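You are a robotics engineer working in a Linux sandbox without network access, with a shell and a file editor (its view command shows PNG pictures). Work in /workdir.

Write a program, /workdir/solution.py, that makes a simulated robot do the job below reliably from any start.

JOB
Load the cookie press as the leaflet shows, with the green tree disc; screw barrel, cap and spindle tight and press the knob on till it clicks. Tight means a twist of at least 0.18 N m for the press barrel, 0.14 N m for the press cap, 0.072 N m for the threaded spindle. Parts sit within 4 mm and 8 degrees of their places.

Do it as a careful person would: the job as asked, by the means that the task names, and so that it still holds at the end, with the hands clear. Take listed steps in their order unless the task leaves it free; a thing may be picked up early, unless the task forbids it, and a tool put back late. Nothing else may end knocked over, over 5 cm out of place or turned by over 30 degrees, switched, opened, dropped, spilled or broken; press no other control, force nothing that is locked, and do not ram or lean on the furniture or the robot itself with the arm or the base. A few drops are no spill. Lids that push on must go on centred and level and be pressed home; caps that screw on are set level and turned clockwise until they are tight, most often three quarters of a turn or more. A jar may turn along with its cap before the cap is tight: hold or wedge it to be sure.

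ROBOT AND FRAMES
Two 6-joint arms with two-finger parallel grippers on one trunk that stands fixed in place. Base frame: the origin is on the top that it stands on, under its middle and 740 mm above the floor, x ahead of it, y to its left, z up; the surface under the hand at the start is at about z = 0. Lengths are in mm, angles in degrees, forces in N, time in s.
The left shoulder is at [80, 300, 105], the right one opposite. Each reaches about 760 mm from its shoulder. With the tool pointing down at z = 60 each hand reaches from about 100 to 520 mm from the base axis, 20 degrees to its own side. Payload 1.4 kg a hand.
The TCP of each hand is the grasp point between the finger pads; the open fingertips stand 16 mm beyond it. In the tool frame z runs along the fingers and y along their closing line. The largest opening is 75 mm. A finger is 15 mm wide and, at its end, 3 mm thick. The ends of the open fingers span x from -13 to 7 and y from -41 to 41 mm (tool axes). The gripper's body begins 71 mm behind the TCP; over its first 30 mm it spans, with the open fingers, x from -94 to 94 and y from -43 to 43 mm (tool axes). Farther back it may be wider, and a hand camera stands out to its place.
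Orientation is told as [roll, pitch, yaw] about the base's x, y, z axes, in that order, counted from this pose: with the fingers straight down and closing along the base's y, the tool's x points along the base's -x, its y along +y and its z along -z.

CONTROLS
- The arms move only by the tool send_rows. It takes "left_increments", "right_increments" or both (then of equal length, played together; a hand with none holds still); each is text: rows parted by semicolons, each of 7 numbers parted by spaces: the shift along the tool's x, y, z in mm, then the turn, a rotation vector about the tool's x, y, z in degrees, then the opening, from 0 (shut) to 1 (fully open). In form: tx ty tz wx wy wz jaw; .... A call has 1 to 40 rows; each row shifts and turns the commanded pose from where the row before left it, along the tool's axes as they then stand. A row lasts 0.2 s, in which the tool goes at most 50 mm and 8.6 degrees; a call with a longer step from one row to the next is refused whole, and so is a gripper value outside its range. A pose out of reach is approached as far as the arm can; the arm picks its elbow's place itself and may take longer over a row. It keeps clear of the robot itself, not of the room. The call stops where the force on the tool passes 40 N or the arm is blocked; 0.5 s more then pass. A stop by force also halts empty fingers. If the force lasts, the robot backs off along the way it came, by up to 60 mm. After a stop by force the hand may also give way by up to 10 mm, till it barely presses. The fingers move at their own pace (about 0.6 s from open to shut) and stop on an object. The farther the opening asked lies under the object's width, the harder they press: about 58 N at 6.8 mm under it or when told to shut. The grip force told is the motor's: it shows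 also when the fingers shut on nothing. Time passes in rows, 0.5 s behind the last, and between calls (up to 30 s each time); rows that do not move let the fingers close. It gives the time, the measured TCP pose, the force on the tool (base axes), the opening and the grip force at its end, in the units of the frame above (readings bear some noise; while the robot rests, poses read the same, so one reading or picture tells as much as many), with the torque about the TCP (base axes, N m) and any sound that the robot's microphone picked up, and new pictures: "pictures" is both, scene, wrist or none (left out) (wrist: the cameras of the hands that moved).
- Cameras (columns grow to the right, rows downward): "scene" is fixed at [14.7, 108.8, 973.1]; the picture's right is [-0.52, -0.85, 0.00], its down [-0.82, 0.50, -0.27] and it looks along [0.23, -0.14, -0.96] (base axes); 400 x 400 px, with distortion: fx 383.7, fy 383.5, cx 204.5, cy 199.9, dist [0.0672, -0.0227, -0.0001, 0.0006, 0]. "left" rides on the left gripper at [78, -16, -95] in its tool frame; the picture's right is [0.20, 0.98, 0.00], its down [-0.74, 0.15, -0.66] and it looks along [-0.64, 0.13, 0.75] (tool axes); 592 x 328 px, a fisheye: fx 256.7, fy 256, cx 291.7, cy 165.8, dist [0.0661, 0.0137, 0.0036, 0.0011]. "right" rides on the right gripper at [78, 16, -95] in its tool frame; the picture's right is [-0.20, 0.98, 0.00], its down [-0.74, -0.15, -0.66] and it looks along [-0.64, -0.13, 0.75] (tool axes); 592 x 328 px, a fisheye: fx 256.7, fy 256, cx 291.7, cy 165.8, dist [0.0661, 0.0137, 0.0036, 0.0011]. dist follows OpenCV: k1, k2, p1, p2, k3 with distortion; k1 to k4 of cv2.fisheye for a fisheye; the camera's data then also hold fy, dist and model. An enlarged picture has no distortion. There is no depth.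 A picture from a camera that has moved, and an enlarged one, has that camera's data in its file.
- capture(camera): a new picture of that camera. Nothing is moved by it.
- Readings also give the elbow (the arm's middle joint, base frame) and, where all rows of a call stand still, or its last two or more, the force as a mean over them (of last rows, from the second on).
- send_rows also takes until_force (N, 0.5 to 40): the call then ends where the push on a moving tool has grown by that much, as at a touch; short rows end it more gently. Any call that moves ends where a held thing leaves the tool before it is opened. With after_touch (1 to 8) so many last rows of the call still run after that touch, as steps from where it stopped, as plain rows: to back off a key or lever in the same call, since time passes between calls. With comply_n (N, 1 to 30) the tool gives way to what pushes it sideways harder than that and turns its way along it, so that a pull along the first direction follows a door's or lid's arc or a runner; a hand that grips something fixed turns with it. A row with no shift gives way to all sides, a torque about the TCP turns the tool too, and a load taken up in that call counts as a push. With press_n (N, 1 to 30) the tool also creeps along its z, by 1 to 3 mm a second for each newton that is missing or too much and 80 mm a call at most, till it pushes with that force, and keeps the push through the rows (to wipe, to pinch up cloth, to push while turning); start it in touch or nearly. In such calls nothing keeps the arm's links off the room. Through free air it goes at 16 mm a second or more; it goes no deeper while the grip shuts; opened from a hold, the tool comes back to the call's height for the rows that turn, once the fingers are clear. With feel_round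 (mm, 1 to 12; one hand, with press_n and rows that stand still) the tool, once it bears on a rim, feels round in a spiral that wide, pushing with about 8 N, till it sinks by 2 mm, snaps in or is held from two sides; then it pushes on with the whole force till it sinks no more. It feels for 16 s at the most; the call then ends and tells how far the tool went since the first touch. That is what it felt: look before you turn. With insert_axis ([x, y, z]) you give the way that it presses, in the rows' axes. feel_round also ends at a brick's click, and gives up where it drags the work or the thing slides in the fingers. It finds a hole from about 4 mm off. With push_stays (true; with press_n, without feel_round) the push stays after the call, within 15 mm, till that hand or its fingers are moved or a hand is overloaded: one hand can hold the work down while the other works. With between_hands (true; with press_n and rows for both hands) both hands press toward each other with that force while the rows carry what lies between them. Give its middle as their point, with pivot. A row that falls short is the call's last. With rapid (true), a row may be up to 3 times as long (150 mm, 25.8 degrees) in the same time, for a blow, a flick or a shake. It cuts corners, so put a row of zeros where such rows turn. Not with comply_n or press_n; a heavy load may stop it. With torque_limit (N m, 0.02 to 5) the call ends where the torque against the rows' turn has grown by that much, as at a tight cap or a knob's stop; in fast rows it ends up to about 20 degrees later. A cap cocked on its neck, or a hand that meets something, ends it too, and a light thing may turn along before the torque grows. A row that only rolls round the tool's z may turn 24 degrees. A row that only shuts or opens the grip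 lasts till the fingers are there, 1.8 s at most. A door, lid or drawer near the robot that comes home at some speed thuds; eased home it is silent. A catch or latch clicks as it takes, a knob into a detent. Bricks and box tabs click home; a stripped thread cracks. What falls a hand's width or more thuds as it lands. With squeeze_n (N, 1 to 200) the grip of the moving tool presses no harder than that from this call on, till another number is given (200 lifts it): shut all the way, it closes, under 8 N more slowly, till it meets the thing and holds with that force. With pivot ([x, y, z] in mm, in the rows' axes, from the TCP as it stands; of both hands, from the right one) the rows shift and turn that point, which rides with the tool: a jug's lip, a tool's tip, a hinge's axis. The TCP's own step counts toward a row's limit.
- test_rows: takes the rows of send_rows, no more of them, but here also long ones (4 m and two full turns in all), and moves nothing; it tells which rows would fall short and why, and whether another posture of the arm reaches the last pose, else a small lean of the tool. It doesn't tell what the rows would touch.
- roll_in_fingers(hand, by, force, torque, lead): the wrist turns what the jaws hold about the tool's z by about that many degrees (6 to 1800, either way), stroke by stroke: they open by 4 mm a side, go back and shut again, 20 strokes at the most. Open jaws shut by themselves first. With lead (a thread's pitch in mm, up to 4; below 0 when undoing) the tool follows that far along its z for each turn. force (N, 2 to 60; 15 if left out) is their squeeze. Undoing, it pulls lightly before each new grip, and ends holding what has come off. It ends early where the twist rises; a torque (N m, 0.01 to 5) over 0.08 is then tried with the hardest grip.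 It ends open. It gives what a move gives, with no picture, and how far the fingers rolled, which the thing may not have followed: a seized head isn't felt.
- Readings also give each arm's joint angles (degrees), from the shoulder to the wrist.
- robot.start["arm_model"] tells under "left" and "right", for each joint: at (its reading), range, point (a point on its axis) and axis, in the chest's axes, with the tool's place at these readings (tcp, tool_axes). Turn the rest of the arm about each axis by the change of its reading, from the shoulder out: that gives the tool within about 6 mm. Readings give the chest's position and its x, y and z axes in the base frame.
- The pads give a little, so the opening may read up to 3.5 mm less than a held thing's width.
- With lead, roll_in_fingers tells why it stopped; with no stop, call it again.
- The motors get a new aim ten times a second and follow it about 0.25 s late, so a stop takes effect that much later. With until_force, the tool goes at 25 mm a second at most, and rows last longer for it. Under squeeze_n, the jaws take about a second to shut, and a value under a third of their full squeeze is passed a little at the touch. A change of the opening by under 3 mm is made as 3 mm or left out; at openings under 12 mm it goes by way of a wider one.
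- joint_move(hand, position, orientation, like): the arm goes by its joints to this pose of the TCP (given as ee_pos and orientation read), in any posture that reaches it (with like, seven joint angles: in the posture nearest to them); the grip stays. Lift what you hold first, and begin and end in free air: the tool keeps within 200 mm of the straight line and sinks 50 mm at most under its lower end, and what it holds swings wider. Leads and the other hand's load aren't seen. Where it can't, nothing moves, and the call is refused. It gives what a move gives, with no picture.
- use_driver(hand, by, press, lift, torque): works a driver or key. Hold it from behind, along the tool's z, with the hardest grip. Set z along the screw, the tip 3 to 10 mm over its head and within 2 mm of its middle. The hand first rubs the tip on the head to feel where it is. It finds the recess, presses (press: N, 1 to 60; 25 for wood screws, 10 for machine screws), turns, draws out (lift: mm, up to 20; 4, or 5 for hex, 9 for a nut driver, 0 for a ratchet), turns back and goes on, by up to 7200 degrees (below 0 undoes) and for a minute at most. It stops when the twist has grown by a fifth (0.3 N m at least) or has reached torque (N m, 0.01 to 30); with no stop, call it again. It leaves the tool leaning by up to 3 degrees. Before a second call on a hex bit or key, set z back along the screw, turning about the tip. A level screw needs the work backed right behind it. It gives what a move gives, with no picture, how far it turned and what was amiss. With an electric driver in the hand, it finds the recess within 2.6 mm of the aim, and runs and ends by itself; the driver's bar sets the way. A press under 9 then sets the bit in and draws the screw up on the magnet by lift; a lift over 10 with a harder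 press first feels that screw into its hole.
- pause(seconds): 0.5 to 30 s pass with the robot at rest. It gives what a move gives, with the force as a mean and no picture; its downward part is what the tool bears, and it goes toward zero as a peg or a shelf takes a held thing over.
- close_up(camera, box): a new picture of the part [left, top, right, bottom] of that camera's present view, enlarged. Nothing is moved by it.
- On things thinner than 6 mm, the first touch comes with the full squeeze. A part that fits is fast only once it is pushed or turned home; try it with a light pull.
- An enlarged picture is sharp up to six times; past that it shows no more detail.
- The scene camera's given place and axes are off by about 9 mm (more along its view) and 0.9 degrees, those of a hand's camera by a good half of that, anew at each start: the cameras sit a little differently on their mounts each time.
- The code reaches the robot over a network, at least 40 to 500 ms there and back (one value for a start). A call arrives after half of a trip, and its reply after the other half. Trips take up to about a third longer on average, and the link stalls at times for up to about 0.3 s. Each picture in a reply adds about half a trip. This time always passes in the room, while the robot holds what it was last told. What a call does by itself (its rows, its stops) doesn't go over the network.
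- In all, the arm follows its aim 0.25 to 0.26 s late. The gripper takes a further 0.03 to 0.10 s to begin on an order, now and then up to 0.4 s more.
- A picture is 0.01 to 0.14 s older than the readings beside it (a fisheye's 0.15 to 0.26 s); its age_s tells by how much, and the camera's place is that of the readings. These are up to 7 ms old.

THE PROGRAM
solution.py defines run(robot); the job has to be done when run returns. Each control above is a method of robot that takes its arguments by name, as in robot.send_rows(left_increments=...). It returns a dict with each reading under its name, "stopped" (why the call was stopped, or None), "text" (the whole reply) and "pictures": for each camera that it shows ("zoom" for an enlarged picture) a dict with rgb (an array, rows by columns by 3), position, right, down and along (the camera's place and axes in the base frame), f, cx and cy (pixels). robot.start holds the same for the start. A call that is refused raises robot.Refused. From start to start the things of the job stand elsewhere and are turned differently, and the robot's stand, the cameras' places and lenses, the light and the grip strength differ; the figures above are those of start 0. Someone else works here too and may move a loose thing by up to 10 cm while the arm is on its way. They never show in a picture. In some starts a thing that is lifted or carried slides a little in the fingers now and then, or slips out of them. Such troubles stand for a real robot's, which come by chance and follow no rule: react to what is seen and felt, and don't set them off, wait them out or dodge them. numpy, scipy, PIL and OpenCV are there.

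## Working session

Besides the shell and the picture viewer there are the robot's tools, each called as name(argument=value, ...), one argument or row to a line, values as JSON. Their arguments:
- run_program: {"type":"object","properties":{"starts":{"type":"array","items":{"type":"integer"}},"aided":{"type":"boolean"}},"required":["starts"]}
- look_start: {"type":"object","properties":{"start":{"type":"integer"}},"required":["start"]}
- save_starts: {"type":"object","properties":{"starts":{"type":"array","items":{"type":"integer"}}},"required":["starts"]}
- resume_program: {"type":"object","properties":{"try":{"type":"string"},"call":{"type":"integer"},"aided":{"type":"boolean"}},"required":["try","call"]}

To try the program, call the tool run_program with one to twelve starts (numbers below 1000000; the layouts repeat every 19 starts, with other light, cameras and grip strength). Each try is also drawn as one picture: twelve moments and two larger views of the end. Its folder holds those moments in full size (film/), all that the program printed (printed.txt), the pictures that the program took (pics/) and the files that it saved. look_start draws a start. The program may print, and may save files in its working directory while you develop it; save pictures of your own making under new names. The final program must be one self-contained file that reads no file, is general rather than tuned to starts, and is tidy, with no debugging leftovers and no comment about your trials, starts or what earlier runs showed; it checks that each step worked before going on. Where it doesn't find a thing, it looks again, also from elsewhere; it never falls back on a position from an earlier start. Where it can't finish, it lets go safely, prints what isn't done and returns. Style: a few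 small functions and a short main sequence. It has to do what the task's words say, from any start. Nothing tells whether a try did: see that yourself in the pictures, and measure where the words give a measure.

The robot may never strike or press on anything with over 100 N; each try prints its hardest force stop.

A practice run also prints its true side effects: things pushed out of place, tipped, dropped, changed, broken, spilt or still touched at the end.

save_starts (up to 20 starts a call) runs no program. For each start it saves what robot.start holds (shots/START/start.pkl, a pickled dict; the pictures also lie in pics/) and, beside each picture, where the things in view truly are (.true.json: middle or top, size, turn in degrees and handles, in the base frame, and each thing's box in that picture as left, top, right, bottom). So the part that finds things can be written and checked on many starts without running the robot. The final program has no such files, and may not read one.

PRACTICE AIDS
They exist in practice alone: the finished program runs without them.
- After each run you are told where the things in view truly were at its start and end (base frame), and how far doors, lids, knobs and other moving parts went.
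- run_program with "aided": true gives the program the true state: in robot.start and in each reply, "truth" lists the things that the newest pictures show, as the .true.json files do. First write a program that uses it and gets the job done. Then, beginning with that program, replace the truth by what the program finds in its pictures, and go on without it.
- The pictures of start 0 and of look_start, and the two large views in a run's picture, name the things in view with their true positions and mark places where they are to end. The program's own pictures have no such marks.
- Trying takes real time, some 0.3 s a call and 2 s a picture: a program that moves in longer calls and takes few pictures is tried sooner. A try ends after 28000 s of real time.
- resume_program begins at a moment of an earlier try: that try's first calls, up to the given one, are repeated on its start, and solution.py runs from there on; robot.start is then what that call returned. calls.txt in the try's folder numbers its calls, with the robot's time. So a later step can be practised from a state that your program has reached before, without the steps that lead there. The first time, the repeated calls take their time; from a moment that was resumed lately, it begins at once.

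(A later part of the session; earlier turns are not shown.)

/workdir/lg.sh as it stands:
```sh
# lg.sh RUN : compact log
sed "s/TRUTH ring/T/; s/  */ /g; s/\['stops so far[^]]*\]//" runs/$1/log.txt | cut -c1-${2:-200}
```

run_program(
  starts=[47,48,50,51,53,55,56,57,58,60,62,63],
  aided=true,
)

```text
start 47: the program ran to its end; ended at 1832 s after 729 calls; force stops 0; side effects: none; picture: runs/033_start47/film.png
truly, at the start (base frame, mm): press nose ring middle [195.0, 18.0, 11.0], turned -109.0 degrees; tree disc middle [179.0, 210.0, 23.0], turned -88.0 degrees; chilled dough log middle [296.0, 227.0, 47.0], turned 63.0 degrees; piston middle [290.0, -140.0, 19.0], turned -76.0 degrees; press barrel middle [267.0, 150.0, 32.0], turned 123.0 degrees; press cap middle [327.0, -52.0, 18.0], turned -114.0 degrees; threaded spindle middle [290.0, -200.0, 62.0], turned -90.0 degrees; press knob middle [157.0, -159.0, 18.0], turned 84.0 degrees; disc board middle [234.0, 212.0, 11.0], turned -88.0 degrees; star disc middle [177.0, 272.0, 23.0], turned -88.0 degrees; cross disc middle [181.0, 148.0, 23.0], turned -88.0 degrees; parts board middle [240.0, -150.0, 18.0], turned -90.0 degrees; leaflet middle [489.0, 26.0, 133.0], turned -86.0 degrees
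truly, at the end (base frame, mm): press nose ring middle [171.0, -7.0, 11.0], turned 74.0 degrees; tree disc middle [171.0, -7.0, 11.0], turned -1.0 degrees; chilled dough log middle [171.0, -5.0, 52.0], turned -128.0 degrees; piston middle [171.0, -6.0, 103.0], turned 151.0 degrees; press barrel middle [171.0, -7.0, 65.0], turned 178.0 degrees; press cap middle [171.0, -7.0, 119.0], turned -19.0 degrees; threaded spindle middle [171.0, -7.0, 166.0], turned -119.0 degrees; press knob middle [171.0, -7.0, 218.0], turned 31.0 degrees; star disc middle [177.0, 272.0, 23.0], turned -88.0 degrees; disc board middle [234.0, 212.0, 11.0], turned -88.0 degrees; cross disc middle [181.0, 148.0, 23.0], turned -88.0 degrees; parts board middle [240.0, -150.0, 18.0], turned -90.0 degrees
The press is loaded, tight and has its knob on.

start 48: the program ran to its end; ended at 2345 s after 833 calls; force stops 0; side effects: none; picture: runs/033_start48/film.png
truly, at the start (base frame, mm): press nose ring middle [236.0, -84.0, 11.0], turned -110.0 degrees; tree disc middle [233.0, 106.0, 23.0], turned -87.0 degrees; chilled dough log middle [330.0, 156.0, 47.0], turned -87.0 degrees; piston middle [262.0, -239.0, 19.0], turned -51.0 degrees; press barrel middle [350.0, 79.0, 32.0], turned -127.0 degrees; press cap middle [348.0, -233.0, 21.0], turned 38.0 degrees; threaded spindle middle [341.0, -299.0, 62.0], turned -86.0 degrees; press knob middle [197.0, -299.0, 18.0], turned 110.0 degrees; parts board middle [288.0, -253.0, 18.0], turned -86.0 degrees; leaflet middle [536.0, -138.0, 133.0], turned -94.0 degrees; star disc middle [230.0, 168.0, 23.0], turned -87.0 degrees; disc board middle [288.0, 109.0, 11.0], turned -87.0 degrees; cross disc middle [236.0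, 44.0, 23.0], turned -87.0 degrees
truly, at the end (base frame, mm): press nose ring middle [227.0, -116.0, 11.0], turned 115.0 degrees; press barrel middle [227.0, -116.0, 65.0], turned 53.0 degrees; press cap middle [227.0, -116.0, 119.0], turned 93.0 degrees; threaded spindle middle [227.0, -116.0, 166.0], turned -58.0 degrees; press knob middle [227.0, -116.0, 218.0], turned 74.0 degrees; parts board middle [288.0, -253.0, 18.0], turned -86.0 degrees; star disc middle [230.0, 168.0, 23.0], turned -87.0 degrees
barrel: the barrel is not where it should be
barrel: the barrel is not where it should be
spindle: the spindle is not where it should be
spindle: the spindle is not where it should be
spindle: the spindle is not where it should be
The press is loaded, tight and has its knob on.

start 50: the program ran to its end; ended at 1630 s after 647 calls; force stops 0; side effects: none; picture: runs/033_start50/film.png
truly, at the start (base frame, mm): press nose ring middle [220.0, -37.0, 11.0], turned -99.0 degrees; tree disc middle [192.0, 183.0, 23.0], turned -95.0 degrees; chilled dough log middle [338.0, 182.0, 47.0], turned 96.0 degrees; piston middle [194.0, -131.0, 19.0], turned -23.0 degrees; press barrel middle [272.0, 100.0, 32.0], turned 79.0 degrees; press cap middle [341.0, -96.0, 17.0], turned -101.0 degrees; threaded spindle middle [290.0, -250.0, 62.0], turned -90.0 degrees; press knob middle [228.0, -238.0, 18.0], turned -87.0 degrees; parts board middle [240.0, -200.0, 18.0], turned -90.0 degrees; disc board middle [247.0, 178.0, 11.0], turned -95.0 degrees; star disc middle [197.0, 245.0, 23.0], turned -95.0 degrees; cross disc middle [186.0, 121.0, 23.0], turned -95.0 degrees; leaflet middle [488.0, -16.0, 133.0], turned -90.0 degrees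; chip cookie middle [807.0, -150.0, 119.0], turned -83.0 degrees
truly, at the end (base frame, mm): press nose ring middle [229.0, -71.0, 11.0], turned 73.0 degrees; tree disc middle [229.0, -70.0, 11.0], turned -27.0 degrees; chilled dough log middle [228.0, -71.0, 52.0], turned -68.0 degrees; piston middle [229.0, -71.0, 103.0], turned -27.0 degrees; press barrel middle [229.0, -71.0, 65.0], turned 153.0 degrees; press cap middle [229.0, -71.0, 119.0], turned -24.0 degrees; threaded spindle middle [229.0, -71.0, 166.0], turned -83.0 degrees; press knob middle [229.0, -71.0, 218.0], turned -116.0 degrees; star disc middle [197.0, 245.0, 23.0], turned -95.0 degrees; parts board middle [240.0, -200.0, 18.0], turned -90.0 degrees; disc board middle [247.0, 178.0, 11.0], turned -95.0 degrees; cross disc middle [186.0, 121.0, 23.0], turned -95.0 degrees
The press is loaded, tight and has its knob on.

start 51: the program ran to its end; ended at 1646 s after 632 calls; force stops 0; side effects: none; picture: runs/033_start51/film.png
truly, at the start (base frame, mm): press nose ring middle [264.0, -28.0, 11.0], turned -115.0 degrees; tree disc middle [215.0, 135.0, 23.0], turned -79.0 degrees; chilled dough log middle [305.0, 197.0, 47.0], turned -79.0 degrees; piston middle [394.0, -219.0, 17.0], turned 165.0 degrees; press barrel middle [342.0, 114.0, 32.0], turned 93.0 degrees; press cap middle [354.0, -104.0, 21.0], turned -103.0 degrees; threaded spindle middle [340.0, -250.0, 62.0], turned -90.0 degrees; press knob middle [187.0, -227.0, 16.0], turned -104.0 degrees; parts board middle [290.0, -200.0, 18.0], turned -90.0 degrees; disc board middle [269.0, 145.0, 11.0], turned -79.0 degrees; star disc middle [204.0, 195.0, 23.0], turned -79.0 degrees; cross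 disc middle [226.0, 74.0, 23.0], turned -79.0 degrees; leaflet middle [540.0, -7.0, 133.0], turned -86.0 degrees
truly, at the end (base frame, mm): press nose ring middle [247.0, -51.0, 11.0], turned 106.0 degrees; tree disc middle [248.0, -51.0, 11.0], turned 105.0 degrees; chilled dough log middle [247.0, -51.0, 52.0], turned 124.0 degrees; piston middle [247.0, -52.0, 103.0], turned 125.0 degrees; press barrel middle [247.0, -51.0, 65.0], turned 104.0 degrees; press cap middle [247.0, -51.0, 119.0], turned 41.0 degrees; threaded spindle middle [247.0, -51.0, 166.0], turned -103.0 degrees; press knob middle [247.0, -51.0, 218.0], turned -14.0 degrees; star disc middle [204.0, 195.0, 23.0], turned -79.0 degrees; parts board middle [290.0, -200.0, 18.0], turned -90.0 degrees; disc board middle [269.0, 145.0, 11.0], turned -79.0 degrees
The press is loaded, tight and has its knob on.

start 53: the program ran to its end; ended at 1703 s after 649 calls; force stops 0; side effects: none; picture: runs/033_start53/film.png
truly, at the start (base frame, mm): press nose ring middle [236.0, -54.0, 11.0], turned -83.0 degrees; tree disc middle [224.0, 101.0, 23.0], turned -88.0 degrees; chilled dough log middle [366.0, 132.0, 47.0], turned 79.0 degrees; piston middle [355.0, -244.0, 19.0], turned 95.0 degrees; press barrel middle [335.0, 46.0, 31.0], turned 154.0 degrees; press cap middle [333.0, -145.0, 20.0], turned -91.0 degrees; threaded spindle middle [340.0, -300.0, 62.0], turned -90.0 degrees; press knob middle [198.0, -280.0, 18.0], turned 71.0 degrees; parts board middle [290.0, -250.0, 18.0], turned -90.0 degrees; star disc middle [221.0, 163.0, 23.0], turned -88.0 degrees; disc board middle [279.0, 103.0, 11.0], turned -88.0 degrees; leaflet middle [548.0, -20.0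, 133.0], turned -93.0 degrees; cross disc middle [226.0, 39.0, 23.0], turned -88.0 degrees
truly, at the end (base frame, mm): press nose ring middle [227.0, -57.0, 11.0], turned 172.0 degrees; tree disc middle [227.0, -56.0, 11.0], turned 143.0 degrees; chilled dough log middle [227.0, -57.0, 52.0], turned -76.0 degrees; piston middle [227.0, -57.0, 103.0], turned 30.0 degrees; press barrel middle [227.0, -57.0, 65.0], turned 19.0 degrees; press cap middle [227.0, -57.0, 119.0], turned 4.0 degrees; threaded spindle middle [227.0, -57.0, 166.0], turned -76.0 degrees; press knob middle [227.0, -57.0, 218.0], turned 84.0 degrees; parts board middle [290.0, -250.0, 18.0], turned -90.0 degrees; star disc middle [221.0, 163.0, 23.0], turned -88.0 degrees; disc board middle [279.0, 103.0, 11.0], turned -88.0 degrees
The press is loaded, tight and has its knob on.

start 55: the program ran to its end; ended at 1587 s after 612 calls; force stops 0; side effects: none; picture: runs/033_start55/film.png
truly, at the start (base frame, mm): press nose ring middle [178.0, 18.0, 11.0], turned -71.0 degrees; tree disc middle [193.0, 235.0, 23.0], turned -108.0 degrees; chilled dough log middle [326.0, 219.0, 47.0], turned -175.0 degrees; piston middle [190.0, -100.0, 19.0], turned -90.0 degrees; press barrel middle [242.0, 142.0, 32.0], turned 116.0 degrees; press cap middle [277.0, -69.0, 21.0], turned 81.0 degrees; threaded spindle middle [290.0, -200.0, 62.0], turned -90.0 degrees; press knob middle [165.0, -171.0, 18.0], turned 96.0 degrees; leaflet middle [485.0, 99.0, 133.0], turned -89.0 degrees; star disc middle [212.0, 294.0, 23.0], turned -108.0 degrees; disc board middle [245.0, 218.0, 11.0], turned -108.0 degrees; parts board middle [240.0, -150.0, 18.0], turned -90.0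 degrees; cross disc middle [174.0, 176.0, 23.0], turned -108.0 degrees
truly, at the end (base frame, mm): press nose ring middle [155.0, -13.0, 11.0], turned -169.0 degrees; tree disc middle [155.0, -13.0, 11.0], turned 75.0 degrees; chilled dough log middle [154.0, -14.0, 52.0], turned 54.0 degrees; piston middle [154.0, -13.0, 103.0], turned -54.0 degrees; press barrel middle [155.0, -13.0, 65.0], turned 125.0 degrees; press cap middle [155.0, -13.0, 119.0], turned -80.0 degrees; threaded spindle middle [155.0, -13.0, 166.0], turned -88.0 degrees; press knob middle [155.0, -13.0, 218.0], turned 55.0 degrees; star disc middle [212.0, 294.0, 23.0], turned -108.0 degrees; disc board middle [245.0, 218.0, 11.0], turned -108.0 degrees; cross disc middle [174.0, 176.0, 23.0], turned -108.0 degrees; parts board middle [240.0, -150.0, 18.0], turned -90.0 degrees
The press is loaded, tight and has its knob on.

start 56: the program ran to its end; ended at 1992 s after 665 calls; force stops 0; side effects: none; picture: runs/033_start56/film.png
truly, at the start (base frame, mm): press nose ring middle [200.0, -79.0, 11.0], turned -67.0 degrees; tree disc middle [184.0, 101.0, 23.0], turned -87.0 degrees; chilled dough log middle [315.0, 141.0, 47.0], turned -4.0 degrees; press barrel middle [305.0, -1.0, 30.0], turned -160.0 degrees; press cap middle [300.0, -187.0, 21.0], turned -166.0 degrees; threaded spindle middle [290.0, -300.0, 62.0], turned -90.0 degrees; press knob middle [190.0, -300.0, 18.0], turned -90.0 degrees; parts board middle [240.0, -250.0, 18.0], turned -90.0 degrees; star disc middle [181.0, 163.0, 23.0], turned -87.0 degrees; disc board middle [239.0, 103.0, 11.0], turned -87.0 degrees; leaflet middle [489.0, -8.0, 133.0], turned -86.0 degrees; cross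 disc middle [187.0, 39.0, 23.0], turned -87.0 degrees; chip cookie middle [807.0, -200.0, 119.0], turned -83.0 degrees
truly, at the end (base frame, mm): press nose ring middle [197.0, -98.0, 11.0], turned -168.0 degrees; press barrel middle [197.0, -98.0, 65.0], turned 20.0 degrees; press cap middle [197.0, -98.0, 119.0], turned 12.0 degrees; threaded spindle middle [197.0, -98.0, 166.0], turned -75.0 degrees; press knob middle [197.0, -98.0, 218.0], turned -82.0 degrees; parts board middle [240.0, -250.0, 18.0], turned -90.0 degrees; star disc middle [181.0, 163.0, 23.0], turned -87.0 degrees; disc board middle [239.0, 104.0, 11.0], turned -87.0 degrees
knob: the knob is not where it should be
The press is loaded, tight and has its knob on.

start 57: the program ran to its end; ended at 1978 s after 676 calls; force stops 0; side effects: none; picture: runs/033_start57/film.png
truly, at the start (base frame, mm): press nose ring middle [188.0, -46.0, 11.0], turned -93.0 degrees; tree disc middle [187.0, 185.0, 23.0], turned -93.0 degrees; chilled dough log middle [274.0, 195.0, 47.0], turned -150.0 degrees; piston middle [202.0, -168.0, 19.0], turned 47.0 degrees; press barrel middle [382.0, 75.0, 24.0], turned 2.0 degrees; press cap middle [303.0, -167.0, 21.0], turned 50.0 degrees; threaded spindle middle [290.0, -250.0, 62.0], turned -90.0 degrees; press knob middle [141.0, -249.0, 18.0], turned -30.0 degrees; parts board middle [240.0, -200.0, 18.0], turned -90.0 degrees; disc board middle [242.0, 182.0, 11.0], turned -93.0 degrees; star disc middle [190.0, 247.0, 23.0], turned -93.0 degrees; cross disc middle [183.0, 123.0, 23.0], turned -93.0 degrees; leaflet middle [498.0, -2.0, 133.0], turned -91.0 degrees; chip cookie middle [807.0, -150.0, 119.0], turned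 -83.0 degrees
truly, at the end (base frame, mm): press nose ring middle [189.0, -43.0, 11.0], turned 158.0 degrees; tree disc middle [189.0, -43.0, 11.0], turned -167.0 degrees; chilled dough log middle [188.0, -42.0, 52.0], turned 36.0 degrees; piston middle [188.0, -43.0, 103.0], turned 39.0 degrees; press barrel middle [189.0, -43.0, 65.0], turned -36.0 degrees; press cap middle [189.0, -43.0, 119.0], turned -165.0 degrees; threaded spindle middle [189.0, -43.0, 166.0], turned -89.0 degrees; press knob middle [189.0, -43.0, 218.0], turned -84.0 degrees; star disc middle [190.0, 247.0, 23.0], turned -93.0 degrees; parts board middle [240.0, -200.0, 18.0], turned -90.0 degrees; disc board middle [242.0, 182.0, 11.0], turned -93.0 degrees; cross disc middle [183.0, 123.0, 23.0], turned -93.0 degrees
The press is loaded, tight and has its knob on.

start 58: the program ran to its end; ended at 1928 s after 736 calls; force stops 0; side effects: none; picture: runs/033_start58/film.png
truly, at the start (base frame, mm): press nose ring middle [236.0, -147.0, 11.0], turned -95.0 degrees; tree disc middle [242.0, 67.0, 23.0], turned -107.0 degrees; chilled dough log middle [310.0, 46.0, 47.0], turned 158.0 degrees; piston middle [243.0, -265.0, 19.0], turned -104.0 degrees; press barrel middle [339.0, -31.0, 31.0], turned 178.0 degrees; press cap middle [349.0, -204.0, 21.0], turned 95.0 degrees; threaded spindle middle [344.0, -347.0, 62.0], turned -88.0 degrees; press knob middle [258.0, -345.0, 18.0], turned -172.0 degrees; parts board middle [292.0, -298.0, 18.0], turned -88.0 degrees; leaflet middle [539.0, -123.0, 133.0], turned -90.0 degrees; star disc middle [259.0, 127.0, 23.0], turned -107.0 degrees; disc board middle [295.0, 52.0, 11.0], turned -107.0 degrees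; cross disc middle [224.0, 8.0, 23.0], turned -107.0 degrees
truly, at the end (base frame, mm): press nose ring middle [214.0, -176.0, 11.0], turned 98.0 degrees; press barrel middle [214.0, -176.0, 65.0], turned 180.0 degrees; press cap middle [214.0, -176.0, 119.0], turned -98.0 degrees; threaded spindle middle [214.0, -176.0, 166.0], turned -88.0 degrees; press knob middle [214.0, -176.0, 218.0], turned -95.0 degrees; parts board middle [291.0, -303.0, 18.0], turned -86.0 degrees; star disc middle [259.0, 127.0, 23.0], turned -107.0 degrees
spindle: the spindle is not where it should be
spindle: the spindle is not where it should be
The press is loaded, tight and has its knob on.

start 60: the program ran to its end; ended at 1869 s after 688 calls; force stops 0; side effects: none; picture: runs/033_start60/film.png
truly, at the start (base frame, mm): press nose ring middle [257.0, -38.0, 11.0], turned -100.0 degrees; tree disc middle [235.0, 160.0, 23.0], turned -90.0 degrees; chilled dough log middle [457.0, 194.0, 19.0], turned -97.0 degrees; piston middle [261.0, -146.0, 19.0], turned 110.0 degrees; press barrel middle [329.0, 90.0, 32.0], turned 157.0 degrees; press cap middle [352.0, -150.0, 21.0], turned 178.0 degrees; threaded spindle middle [340.0, -241.0, 62.0], turned -91.0 degrees; press knob middle [213.0, -238.0, 18.0], turned -111.0 degrees; parts board middle [290.0, -190.0, 18.0], turned -91.0 degrees; star disc middle [235.0, 222.0, 23.0], turned -90.0 degrees; disc board middle [290.0, 160.0, 11.0], turned -90.0 degrees; leaflet middle [544.0, -62.0, 133.0], turned -89.0 degrees; cross disc middle [235.0, 98.0, 23.0], turned -90.0 degrees
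truly, at the end (base frame, mm): press nose ring middle [261.0, -76.0, 11.0], turned 150.0 degrees; tree disc middle [261.0, -76.0, 11.0], turned 64.0 degrees; chilled dough log middle [260.0, -76.0, 52.0], turned -171.0 degrees; piston middle [261.0, -76.0, 103.0], turned 149.0 degrees; press barrel middle [261.0, -76.0, 65.0], turned -133.0 degrees; press cap middle [261.0, -76.0, 119.0], turned -26.0 degrees; threaded spindle middle [261.0, -76.0, 166.0], turned -118.0 degrees; press knob middle [261.0, -76.0, 218.0], turned -146.0 degrees; star disc middle [235.0, 222.0, 23.0], turned -90.0 degrees; parts board middle [288.0, -204.0, 18.0], turned -88.0 degrees; disc board middle [290.0, 160.0, 11.0], turned -90.0 degrees; cross disc middle [235.0, 98.0, 23.0], turned -90.0 degrees
dough: the dough has swung in the fingers
The press is loaded, tight and has its knob on.

start 62: the program ran to its end; ended at 2597 s after 967 calls; force stops 0; side effects: none; picture: runs/033_start62/film.png
truly, at the start (base frame, mm): press nose ring middle [211.0, 25.0, 11.0], turned -85.0 degrees; chilled dough log middle [256.0, 209.0, 47.0], turned -166.0 degrees; piston middle [190.0, -100.0, 19.0], turned -90.0 degrees; press barrel middle [324.0, 190.0, 32.0], turned 111.0 degrees; press cap middle [287.0, -64.0, 21.0], turned 91.0 degrees; threaded spindle middle [290.0, -200.0, 62.0], turned -90.0 degrees; press knob middle [288.0, -147.0, 18.0], turned -63.0 degrees; disc board middle [240.0, 210.0, 11.0], turned -90.0 degrees; star disc middle [185.0, 272.0, 23.0], turned -90.0 degrees; parts board middle [240.0, -150.0, 18.0], turned -90.0 degrees; leaflet middle [495.0, 59.0, 133.0], turned -92.0 degrees; chocolate cookie middle [794.0, 79.0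, 119.0], turned -96.0 degrees
truly, at the end (base frame, mm): press nose ring middle [163.0, -18.0, 11.0], turned 170.0 degrees; tree disc middle [163.0, -18.0, 11.0], turned 96.0 degrees; chilled dough log middle [163.0, -18.0, 52.0], turned -13.0 degrees; piston middle [163.0, -19.0, 103.0], turned -125.0 degrees; press barrel middle [163.0, -18.0, 65.0], turned 170.0 degrees; press cap middle [163.0, -18.0, 119.0], turned 130.0 degrees; threaded spindle middle [163.0, -18.0, 166.0], turned -149.0 degrees; press knob middle [163.0, -18.0, 218.0], turned -110.0 degrees; star disc middle [185.0, 272.0, 23.0], turned -90.0 degrees; disc board middle [240.0, 210.0, 11.0], turned -90.0 degrees; cross disc middle [185.0, 148.0, 23.0], turned -90.0 degrees; parts board middle [239.0, -152.0, 18.0], turned -89.0 degrees
barrel: the barrel is not where it should be
barrel: the barrel is not where it should be
barrel: the barrel doesn't get tight
barrel: the barrel doesn't get tight
barrel: the barrel doesn't get tight
The press is loaded, tight and has its knob on.

start 63: the program ran to its end; ended at 1919 s after 659 calls; force stops 0; side effects: none; picture: runs/033_start63/film.png
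truly, at the start (base frame, mm): press nose ring middle [263.0, -42.0, 11.0], turned -66.0 degrees; tree disc middle [241.0, 177.0, 23.0], turned -107.0 degrees; chilled dough log middle [421.0, 127.0, 40.0], turned 3.0 degrees; piston middle [293.0, -125.0, 19.0], turned 145.0 degrees; press barrel middle [303.0, 141.0, 32.0], turned 155.0 degrees; press cap middle [369.0, -138.0, 21.0], turned -171.0 degrees; threaded spindle middle [340.0, -250.0, 62.0], turned -90.0 degrees; press knob middle [270.0, -219.0, 18.0], turned 160.0 degrees; star disc middle [260.0, 236.0, 23.0], turned -107.0 degrees; parts board middle [290.0, -200.0, 18.0], turned -90.0 degrees; disc board middle [294.0, 160.0, 11.0], turned -107.0 degrees; cross disc middle [223.0, 117.0, 23.0], turned -107.0 degrees; leaflet middle [529.0, -35.0, 133.0], turned -91.0 degrees
truly, at the end (base frame, mm): press nose ring middle [211.0, -69.0, 28.0], turned -30.0 degrees; piston middle [293.0, -125.0, 19.0], turned 145.0 degrees; press barrel middle [239.0, -23.0, 26.0], turned -34.0 degrees; press cap middle [369.0, -138.0, 21.0], turned -171.0 degrees; threaded spindle middle [340.0, -250.0, 62.0], turned -90.0 degrees; press knob middle [270.0, -219.0, 18.0], turned 160.0 degrees; star disc middle [260.0, 236.0, 23.0], turned -107.0 degrees; parts board middle [290.0, -200.0, 18.0], turned -90.0 degrees; disc board middle [294.0, 160.0, 11.0], turned -107.0 degrees; cross disc middle [221.0, 118.0, 23.0], turned -107.0 degrees
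barrel: the barrel is not where it should be
dough: the press is not where it should be
dough: the press is not where it should be
dough: the press is not where it should be
dough: the press is not where it should be
dough: the press is not where it should be
dough: the press is not where it should be
dough: the press is not where it should be
dough: the press is not where it should be
dough: the press is not where it should be
dough: the press is not where it should be
dough: the press is not where it should be
dough: the press is not where it should be
Stopped: gave up on the dough. Not done: dough, piston, cap, spindle, knob.
```

```bash
cd /workdir; sh lg.sh 033_start63 175 | awk '/>> assemble.*DOUGH/{p=1} p' | grep -v astray | head -64
```

```text
>> assemble 196 DOUGH cpu 85
<< stance left score 13.0 pitch 65 aside False
 #197 553.8 r n32 [198.6, -448.0, 277.8] [-2.0, -34.8, -46.4] F [0.45, -0.8, 2.57] [-0.02, -0.08, 0.04] w 75.0 0.0 
 #198 558.4 l n20 [419.4, 118.5, 112.9] [8.2, -18.2, -13.0] F [-5.19, 2.9, -1.82] [0.02, 0.07, -0.06] w 75.0 0.2 
 fit f199_052_dough find_near [0.53, 0.53] at [402.5 138.1 11.9] moved [ 1.6 1.6 -0.5] tilt 46.7 by 1.8 | T [421. 127. 40.] t47 y3
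 #200 560.5 l n5 [429.4, 121.4, 93.8] [8.7, -16.8, -13.7] F [-7.03, 3.8, -2.4] [0.1, 0.04, 0.07] w 55.0 0.0 
 #201 566.3 l n26 [431.0, 119.7, 93.4] [8.8, -16.7, -13.7] F [4.7, -2.8, 1.3] [-0.03, 0.02, 0.01] w 55.0 0.0 
 #202 572.2 l n26 [430.3, 120.8, 92.4] [9.1, -16.3, -13.9] F [4.4, -3.4, 2.3] [0.02, 0.03, -0.01] w 55.0 0.0 
 #203 574.0 l n6 [439.5, 124.7, 65.8] [9.3, -15.9, -14.0] F [-0.47, -0.2, 2.76] [0.07, 0.0, 0.05] w 55.0 0.1 
 #204 577.1 l n7 {'squeeze_n': 4} [439.2, 125.1, 63.9] [9.2, -15.9, -14.2] F [-3.51, 1.38, 0.02] [0.05, -0.13, 0.02] w 31.5 5.3 
 #205 579.5 l n9 [439.6, 124.6, 115.4] [9.2, -15.8, -14.2] F [-5.71, 3.36, -4.05] [0.04, -0.13, 0.01] w 31.5 5.8 
 fit f206_053_dough measure_load [0.54, 0.54] at [402.8 137.8 63.9] moved [ 1.1 0.1 -0.3] tilt 47.7 by 1.0 | T [422. 127. 91.] t46 y1
<< take left w 31.5 | T [422. 127. 91.] t46 y1
>> put_in 206 dough left
 #207 585.1 l n20 [265.0, -42.1, 203.9] [-0.6, -64.3, -91.1] F [4.72, -2.92, 1.63] [0.14, 0.1, 0.08] w 31.5 6.2 
 #208 590.9 l n26 [265.2, -42.6, 205.8] [0.3, -64.7, -92.3] F [-4.1, 2.5, -4.1] [0.0, 0.03, 0.05] w 31.5 6.0 
 #209 596.8 l n26 [265.7, -44.0, 207.1] [0.8, -65.2, -92.9] F [0.4, -0.1, -0.3] [0.02, 0.02, 0.04] w 31.5 5.9 
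<< vantages right score 14.9
 #210 603.2 r n18 [166.5, -78.5, 172.9] [26.9, -28.2, -22.4] F [-0.64, 0.51, 2.62] [-0.09, 0.09, 0.07] w 75.0 0.0 
<< watcher right dist 239 slant 65 ease 22 side 2
 fit f211_054_ring find_press [0.47, 0.46] at [276.3 -57.6 1.9] moved [ 4.3 -1.8 -0.2] tilt 0.1 by 0.1 | T [267. -56. 11.] t0 y-121
 fit f212_055_ring register [0.36, 0.36] at [271.4 -54.2 2.4] moved [-4.8 3.6 0.6] tilt 0.6 by 0.6 | T [267. -56. 11.] t0 y-121
 fit f212_056_dough measure_load [0.46, 0.46] at [270.9 -57.4 139.2] moved [-0.2 -2.2 -0.8] tilt 0.4 by 0.5 | T [ -6. 1. 177.] t0 y-89
 fit f212_057_dough register [0.49, 0.49] at [271. -57.6 139. ] moved [ 0.1 -0.2 -0.2] tilt 0.4 by 0.0 | T [ -6. 1. 177.] t0 y-89
 fit f212_058_ring find_press [0.38, 0.38] at [276.3 -57.8 1.9] moved [-0. 0.1 -0.1] tilt 0.1 by 0.1 | T [267. -56. 11.] t0 y-121
<< look (True, True) est [ -5.6 0.3 137.3] drift [ 3.4 -3.1 -0.4] | T [ -6. 1. 177.] t0 y-89
 #213 608.2 l n6 [270.4, -43.9, 190.5] [0.4, -64.6, -92.5] F [0.26, -0.94, 2.08] [0.19, 0.08, 0.13] w 31.5 6.0 
 #214 614.1 l n26 [271.0, -44.4, 192.3] [0.7, -64.9, -92.6] F [-0.1, -0.8, -0.9] [0.01, 0.04, 0.02] w 31.5 5.3 
 #215 619.9 l n26 [270.1, -44.6, 194.2] [1.0, -65.0, -93.0] F [1.5, -0.9, 1.4] [0.02, 0.03, 0.01] w 31.5 5.8 
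 fit f217_059_ring register [0.33, 0.32] at [275.9 -57.5 2.9] moved [-0.7 0.2 0.9] tilt 0.3 by 0.3 | T [267. -56. 11.] t0 y-121
 fit f217_060_dough measure_load [0.46, 0.46] at [276.1 -57.2 126.6] moved [ 0. 0.2 -0. ] tilt 0.9 by 1.0 | T [ -1. 0. 165.] t0 y-89
 fit f217_061_dough register [0.46, 0.47] at [278.1 -57.5 125.8] moved [ 2.1 -0.2 -0.8] tilt 0.7 by 0.3 | T [ -1. 0. 165.] t0 y-89
 fit f217_062_ring find_press [0.35, 0.35] at [275.4 -57.1 1.7] moved [-1. 0.6 -0.3] tilt 0.4 by 0.4 | T [267. -56. 11.] t0 y-121
<< look (True, True) est [ -0. 0.3 124.9] drift [ 2.9 -3.1 -0.5] | T [ -1. 0. 165.] t0 y-89
 #218 625.7 l n12 [270.0, -43.3, 172.8] [-0.3, -64.5, -91.7] F [-0.32, -0.12, 2.61] [0.08, 0.13, 0.06] w 31.5 5.2 
 fit f220_063_ring register [0.3, 0.3] at [274.6 -57.1 3. ] moved [-1.6 0.3 1.3] tilt 0.3 by 0.3 | T [267. -56. 11.] t0 y-121
 fit f220_064_dough measure_load [0.37, 0.37] at [275.3 -55.9 106.1] moved [-0.1 -0.1 1.4] tilt 0.6 by 0.9 | T [ -2. 1. 143.] t0 y-89
 fit f220_065_dough register [0.46, 0.46] at [274.7 -55.8 104. ] moved [-0.6 -0. -2.1] tilt 0.7 by 0.1 | T [ -2. 1. 143.] t0 y-89
 fit f220_066_ring find_press [0.31, 0.31] at [277.7 -57.6 2.8] moved [ 1.6 -0.2 0.8] tilt 0.4 by 0.4 | T [267. -56. 11.] t0 y-121
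<< look (True, True) est [ -3.1 1.6 103.4] drift [ 5.6 -3.3 0.3] | T [ -2. 1. 143.] t0 y-89
 #221 630.9 l n8 [269.9, -43.3, 126.6] [-0.6, -64.4, -91.5] F [0.11, -0.43, 2.04] [0.1, 0.09, 0.04] w 31.5 5.9 
 fit f223_067_ring register [0.33, 0.32] at [275.8 -57.1 5.4] moved [-2.7 0.4 2.6] tilt 0.7 by 0.7 | T [267. -55. 11.] t0 y-122
 fit f223_068_dough measure_load FAILED [0.26, 0.24] at [274.8 -55.9 59.8] moved [0. 0. 0.] tilt 0.7 by 0.0 | T [-2. 1. 97.] t0 y-89
 fit f223_069_dough measure_load FAILED [0.13, 0.22] at [274.6 -33. 63.4] moved [0. 0. 0.] tilt 20.5 by 0.0 | T [-2. 1. 97.] t0 y-89
 fit f223_070_dough measure_load FAILED [0.13, 0.23] at [274.9 -78.7 64.2] moved [0. 0. 0.] tilt 19.5 by 0.0 | T [-2. 1. 97.] t0 y-89
 fit f223_071_dough measure_load FAILED [0.15, 0.15] at [274.5 -12.7 74.6] moved [0. 0. 0.] tilt 40.5 by 0.0 | T [-2. 1. 97.] t0 y-89
 fit f223_072_dough measure_load FAILED [0.18, 0.18] at [275. -98.5 76.1] moved [0. 0. 0.] tilt 39.5 by 0.0 | T [-2. 1. 97.] t0 y-89
 fit f223_073_ring find_press [0.34, 0.34] at [278.5 -57.6 2.5] moved [ 0.1 -0.1 0.4] tilt 0.1 by 0.1 | T [267. -55. 11.] t0 y-122
<< look (False, True) est [-3.7 1.5 57.3] drift [ 8.9 -4. -2.4] | T [-2. 1. 97.] t0 y-89
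 #224 639.7 r n18 [198.3, -449.2, 278.8] [-2.2, -34.9, -46.2] F [-0.78, 0.49, -4.73] [-0.1, -0.05, -0.11] w 75.0 0.1 
 #225 645.9 l n4 [270.6, -43.4, 126.4] [-0.2, -64.6, -91.8] F [0.37, -0.77, 1.94] [0.17, 0.05, 0.13] w 37.2 0.0 
** MOVED ring 226 [266.0, -56.0, 11.0] [266.0, -27.0, 21.0] 0
** MOVED disc 226 [266.0, -55.0, 11.0] [266.0, -26.0, 22.0] 0
** MOVED dough 226 [264.0, -56.0, 52.0] [264.0, -28.0, 62.0] 0
 #226 647.8 l n6 [270.7, -15.9, 137.5] [-0.5, -64.4, -91.1] F [4.03, -4.33, -1.71] [-0.06, -0.06, 0.11] w 37.2 0.1 
<< vantages left score 16.4
** MOVED ring 227 [266.0, -27.0, 21.0] [211.0, -69.0, 28.0] 93
** MOVED disc 227 [266.0, -26.0, 22.0] [211.0, -69.0, 28.0] 93
** MOVED dough 227 [264.0, -28.0, 62.0] [232.0, -34.0, 24.0] 93
 #227 653.8 l n24 [259.3, -17.4, 146.0] [-27.1, 19.9, 24.9] F [-5.02, 2.59, -2.59] [-0.11, 0.0, -0.05] w 75.0 0.1 
 #228 659.6 l n26 [257.5, -16.6, 144.0] [-27.0, 19.6, 24.9] F [0.5, -0.5, -0.1] [0.01, -0.01, 0.01] w 75.0 0.1 
 fit f229_074_ring find_press FAILED [0.12, 0.14] at [278.5 -57.4 2.2] moved [0. 0. 0.] tilt 0.0 by 0.0 | T [211. -69. 28.] t93 y-30
!! dough: the press is not where it should be
>> withdraw 229 left
```

```bash
cd /workdir; sh lg.sh 033_start62 175 | awk '/>> assemble.*BARREL/{p=1} />> assemble.*DOUGH/{p=0} p' | grep -E "stroke|best_turner|!!|MOVED" | cut -c1-160; for s in 47 48 50 51 53 55 56 57 58 60 62; do for p in BARREL CAP SPINDLE; do sh lg.sh 033_start$s 200 | awk -v P=$p '/>> assemble/{p=($4==P)} p&&/<< stroke/{l=$0; n+=$3; if(!f){f=$0}} END{split(f,a,"|"); split(l,b,"|"); print P,n,b[1],a[2],b[2]}'; done; done | sed 's/<< stroke [0-9]* deg//; s/ y-*[0-9]*//g' | sort -s -k1,1
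```

```text
** MOVED barrel 92 [311.0, 374.0, 67.0] [311.0, 374.0, 34.0] 90
!! barrel: the barrel is not where it should be
!! barrel: the barrel is not where it should be
<< best_turner left pitch 12 span 150
<< stroke 150 deg [0.1 0.1 0.11 0.08 0.15 0.13] base 0.11 | T [207. 21. 19.] t1 y-89 | T [ 1. 0. 76.] t1 y-36
<< stroke 150 deg [0.14 0.11 0.09 0.1 0.09 0.06] base 0.10 | T [205. 23. 15.] t0 y-89 | T [ 0. -1. 71.] t0 y172
<< stroke 150 deg [0.08 0.07 0.13 0.15 0.1 0.08] base 0.10 | T [199. 25. 16.] t0 y-90 | T [ 0. 0. 71.] t0 y25
<< stroke 150 deg [0.1 0.11 0.15 0.12 0.27 0.32] base 0.10 | T [192. 22. 12.] t1 y-132 | T [-1. -1. 66.] t1 y-127
** MOVED ring 317 [179.0, -8.0, 12.0] [187.0, 23.0, 15.0] 3
** MOVED disc 317 [179.0, -8.0, 12.0] [187.0, 23.0, 15.0] 3
** MOVED barrel 317 [178.0, -5.0, 66.0] [185.0, 21.0, 69.0] 3
<< stroke 150 deg [0.24 0.31 0.3 0.22 0.25 0.24] base 0.10 | T [187. 23. 15.] t3 y84 | T [-2. -2. 69.] t3 y88
** MOVED ring 331 [170.0, -10.0, 12.0] [179.0, 13.0, 13.0] 3
** MOVED disc 331 [170.0, -10.0, 12.0] [179.0, 13.0, 13.0] 3
<< stroke 150 deg [0.27 0.35 0.2 0.31 0.28 0.26] base 0.10 | T [179. 13. 13.] t3 y-64 | T [-3. -2. 66.] t3 y-61
** MOVED ring 344 [164.0, -21.0, 13.0] [175.0, 15.0, 13.0] 4
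** MOVED disc 344 [164.0, -21.0, 13.0] [175.0, 15.0, 13.0] 4
** MOVED barrel 344 [163.0, -18.0, 66.0] [172.0, 12.0, 67.0] 4
<< stroke 150 deg [0.26 0.24 0.23 0.22 0.21 0.26] base 0.10 | T [175. 15. 13.] t4 y149 | T [-3. -3. 67.] t4 y151
!! barrel: the barrel doesn't get tight
<< best_turner left pitch 12 span 150
** MOVED ring 367 [157.0, -19.0, 12.0] [170.0, 12.0, 13.0] 4
** MOVED disc 367 [157.0, -19.0, 13.0] [170.0, 12.0, 13.0] 4
** MOVED barrel 367 [156.0, -16.0, 66.0] [167.0, 10.0, 67.0] 4
<< stroke 150 deg [0.3 0.27 0.28 0.26 0.24 0.29] base 0.10 | T [170. 12. 13.] t4 y1 | T [-3. -2. 67.] t4 y3
** MOVED ring 382 [148.0, 5.0, 11.0] [174.0, 15.0, 14.0] 5
** MOVED disc 382 [148.0, 5.0, 11.0] [174.0, 15.0, 14.0] 5
** MOVED barrel 382 [148.0, 6.0, 65.0] [170.0, 13.0, 68.0] 5
<< stroke 150 deg [0.28 0.27 0.33 0.26 0.26 0.31] base 0.10 | T [174. 15. 14.] t5 y-139 | T [-4. -2. 68.] t5 y-137
** MOVED ring 396 [147.0, 0.0, 12.0] [173.0, 14.0, 13.0] 3
** MOVED disc 396 [147.0, 0.0, 12.0] [173.0, 14.0, 13.0] 3
** MOVED barrel 396 [147.0, 2.0, 66.0] [170.0, 13.0, 66.0] 3
<< stroke 150 deg [0.3 0.3 0.27 0.28 0.3 0.28] base 0.10 | T [173. 14. 13.] t3 y70 | T [-3. -1. 66.] t3 y71
!! barrel: the barrel doesn't get tight
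<< best_turner left pitch 12 span 150
** MOVED ring 420 [160.0, -25.0, 13.0] [167.0, 12.0, 14.0] 2
** MOVED disc 420 [160.0, -25.0, 13.0] [167.0, 12.0, 14.0] 2
** MOVED barrel 420 [160.0, -20.0, 67.0] [165.0, 11.0, 68.0] 2
<< stroke 150 deg [0.31 0.24 0.26 0.23 0.28 0.25] base 0.10 | T [167. 12. 14.] t2 y-80 | T [-2. -1. 68.] t2 y-79
** MOVED ring 435 [141.0, -7.0, 12.0] [168.0, 11.0, 13.0] 4
** MOVED disc 435 [141.0, -7.0, 12.0] [168.0, 11.0, 13.0] 4
** MOVED barrel 435 [141.0, -4.0, 66.0] [164.0, 10.0, 67.0] 4
<< stroke 150 deg [0.26 0.32 0.25 0.32 0.25 0.26] base 0.10 | T [168. 11. 13.] t4 y133 | T [-4. -1. 67.] t4 y133
** MOVED ring 449 [143.0, -5.0, 12.0] [172.0, 12.0, 15.0] 5
** MOVED disc 449 [143.0, -5.0, 12.0] [172.0, 12.0, 15.0] 5
** MOVED barrel 449 [145.0, -3.0, 66.0] [168.0, 11.0, 69.0] 5
<< stroke 150 deg [0.32 0.26 0.24 0.24 0.24 0.21] base 0.10 | T [172. 12. 15.] t5 y-13 | T [-4. -1. 69.] t5 y-12
!! barrel: the barrel doesn't get tight
<< best_turner left pitch 12 span 150
<< stroke 50 deg [0.24 0.24 0.24 0.21 0.32 0.34] base 0.10 | T [173. 12. 12.] t1 y-55 | T [ 0. -1. 65.] t1 y-54
BARREL 600  [0.09 0.11 0.12 0.19 0.34 0.38] base 0.10   T [192. 14. 12.] t0   T [181. 10. 12.] t2 
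BARREL 575  [0.16 0.08 0.08 0.12 0.43 0.38] base 0.11   T [239. -87. 12.] t1   T [244. -92. 12.] t1 
BARREL 650  [0.1 0.22 0.28 0.32 0.32 0.34] base 0.11   T [223. -39. 17.] t1   T [230. -45. 14.] t2 
BARREL 594  [0.08 0.12 0.1 0.23 0.36 0.34] base 0.09   T [260. -27. 12.] t1   T [255. -26. 12.] t1 
BARREL 600  [0.09 0.11 0.09 0.24 0.33 0.33] base 0.10   T [234. -50. 15.] t1   T [234. -55. 17.] t1 
BARREL 594  [0.13 0.13 0.13 0.06 0.35 0.34] base 0.11   T [173. 16. 18.] t1   T [159. 12. 15.] t2 
BARREL 575  [0.08 0.1 0.12 0.11 0.47 0.38] base 0.10   T [201. -83. 13.] t1   T [204. -96. 13.] t1 
BARREL 575  [0.1 0.12 0.1 0.1 0.32 0.44] base 0.10   T [191. -48. 12.] t0   T [192. -57. 12.] t1 
BARREL 600  [0.08 0.06 0.13 0.23 0.37 0.35] base 0.11   T [ 238. -148. 11.] t1   T [ 235. -157. 14.] t3 
BARREL 575  [0.08 0.12 0.09 0.14 0.39 0.34] base 0.11   T [256. -41. 13.] t0   T [255. -54. 13.] t2 
BARREL 2000  [0.24 0.24 0.24 0.21 0.32 0.34] base 0.10   T [207. 21. 19.] t1   T [173. 12. 12.] t1 
CAP 598  [0.12 0.09 0.22 0.32 0.39 0.36] base 0.09   T [182. 11. 11.] t0   T [182. 6. 12.] t1 
CAP 575  [0.14 0.09 0.07 0.25 0.33 0.39] base 0.10   T [244. -92. 11.] t0   T [244. -91. 11.] t0 
CAP 575  [0.12 0.11 0.12 0.19 0.33 0.35] base 0.10   T [231. -46. 12.] t1   T [235. -46. 11.] t0 
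CAP 575  [0.12 0.07 0.07 0.26 0.39 0.4 ] base 0.10   T [256. -26. 11.] t0   T [255. -25. 11.] t0 
CAP 575  [0.14 0.08 0.1 0.17 0.39 0.38] base 0.09   T [239. -61. 11.] t0   T [238. -60. 11.] t0 
CAP 552  [0.08 0.16 0.08 0.1 0.26 0.37] base 0.09   T [160. 9. 13.] t1   T [158. 8. 11.] t1 
CAP 575  [0.06 0.1 0.08 0.2 0.38 0.34] base 0.09   T [ 205. -100. 11.] t1   T [ 203. -100. 11.] t1 
CAP 575  [0.09 0.11 0.16 0.21 0.32 0.38] base 0.12   T [193. -59. 11.] t1   T [189. -61. 11.] t0 
CAP 575  [0.06 0.05 0.08 0.16 0.27 0.36] base 0.11   T [ 234. -158. 11.] t0   T [ 238. -160. 11.] t0 
CAP 575  [0.09 0.04 0.12 0.11 0.32 0.35] base 0.10   T [276. -63. 12.] t0   T [274. -62. 11.] t0 
CAP 569  [0.12 0.04 0.1 0.2 0.34 0.42] base 0.10   T [174. 11. 11.] t0   T [172. 13. 11.] t0 
SPINDLE 1496  [0.1 0.1 0.18 0.2 0.22 0.26] base 0.11   T [182. 9. 11.] t1   T [171. -7. 11.] t1 
SPINDLE 1512  [0.11 0.07 0.16 0.19 0.26 0.33] base 0.11   T [243. -97. 12.] t1   T [ 227. -115. 12.] t3 
SPINDLE 1482  [0.1 0.05 0.1 0.05 0.21 0.19] base 0.08   T [233. -50. 11.] t1   T [229. -71. 12.] t1 
SPINDLE 1489  [0.14 0.13 0.1 0.18 0.24 0.24] base 0.10   T [251. -29. 11.] t1   T [247. -51. 12.] t2 
SPINDLE 1494  [0.11 0.16 0.13 0.09 0.33 0.21] base 0.10   T [230. -65. 11.] t1   T [227. -57. 11.] t0 
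SPINDLE 1484  [0.09 0.08 0.07 0.12 0.18 0.18] base 0.08   T [156. 3. 11.] t1   T [155. -13. 11.] t1 
SPINDLE 1474  [0.13 0.17 0.2 0.18 0.24 0.35] base 0.14   T [ 198. -106. 11.] t1   T [196. -99. 11.] t0 
SPINDLE 1491  [0.1 0.07 0.08 0.21 0.19 0.38] base 0.09   T [189. -61. 11.] t1   T [188. -42. 11.] t1 
SPINDLE 1533  [0.15 0.12 0.22 0.46 0.25 0.33] base 0.13   T [ 235. -163. 11.] t0   T [ 213. -177. 12.] t1 
SPINDLE 1506  [0.07 0.06 0.15 0.12 0.21 0.28] base 0.10   T [272. -64. 11.] t0   T [261. -76. 12.] t2 
SPINDLE 1545  [0.14 0.19 0.18 0.27 0.24 0.29] base 0.11   T [173. 11. 12.] t2   T [163. -18. 12.] t3 
```

```bash
cd /workdir; ls; wc -l src/*.py; cat build.sh; cat solution.py
```

```text
__pycache__
ba.py
build.sh
cal
core.py
dev.py
dry.py
dry2.py
ed.py
errfit.py
errfit2.py
fake.py
harness.py
kin.py
lg.sh
mont.py
off.py
pics
ref
runs
shots
solution.py
src
start0
t_abs.py
t_ax.py
t_base.py
t_cal.py
t_calib.py
t_col.py
t_design.py
t_dir.py
t_dith.py
t_err.py
t_find.py
t_find2.py
t_hand.py
t_ins.py
t_lay.py
t_lk.py
t_look.py
t_match.py
t_park.py
t_plan.py
t_plan2.py
t_plan3.py
t_prof.py
t_ref.py
t_rim.py
t_rim2.py
t_rim3.py
t_rz.py
t_seen.py
t_span.py
t_st.py
t_stiff.py
t_tips.py
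t_v2.py
t_v3.py
t_view.py
tmp
vis.py
  148 src/a_geom.py
  211 src/a_parts.py
   82 src/b_cam.py
   93 src/c_calib.py
  222 src/d_arm.py
   94 src/e_fit.py
  173 src/f_find.py
   86 src/m_survey.py
  142 src/n_look.py
  324 src/p_hands.py
   99 src/q_screw.py
   63 src/z_main.py
 1737 total
cat /workdir/src/*.py > /workdir/core.py
import sys; sys.path.insert(0,'/workdir')
from harness import *
def run(robot): dev_run(robot)
```

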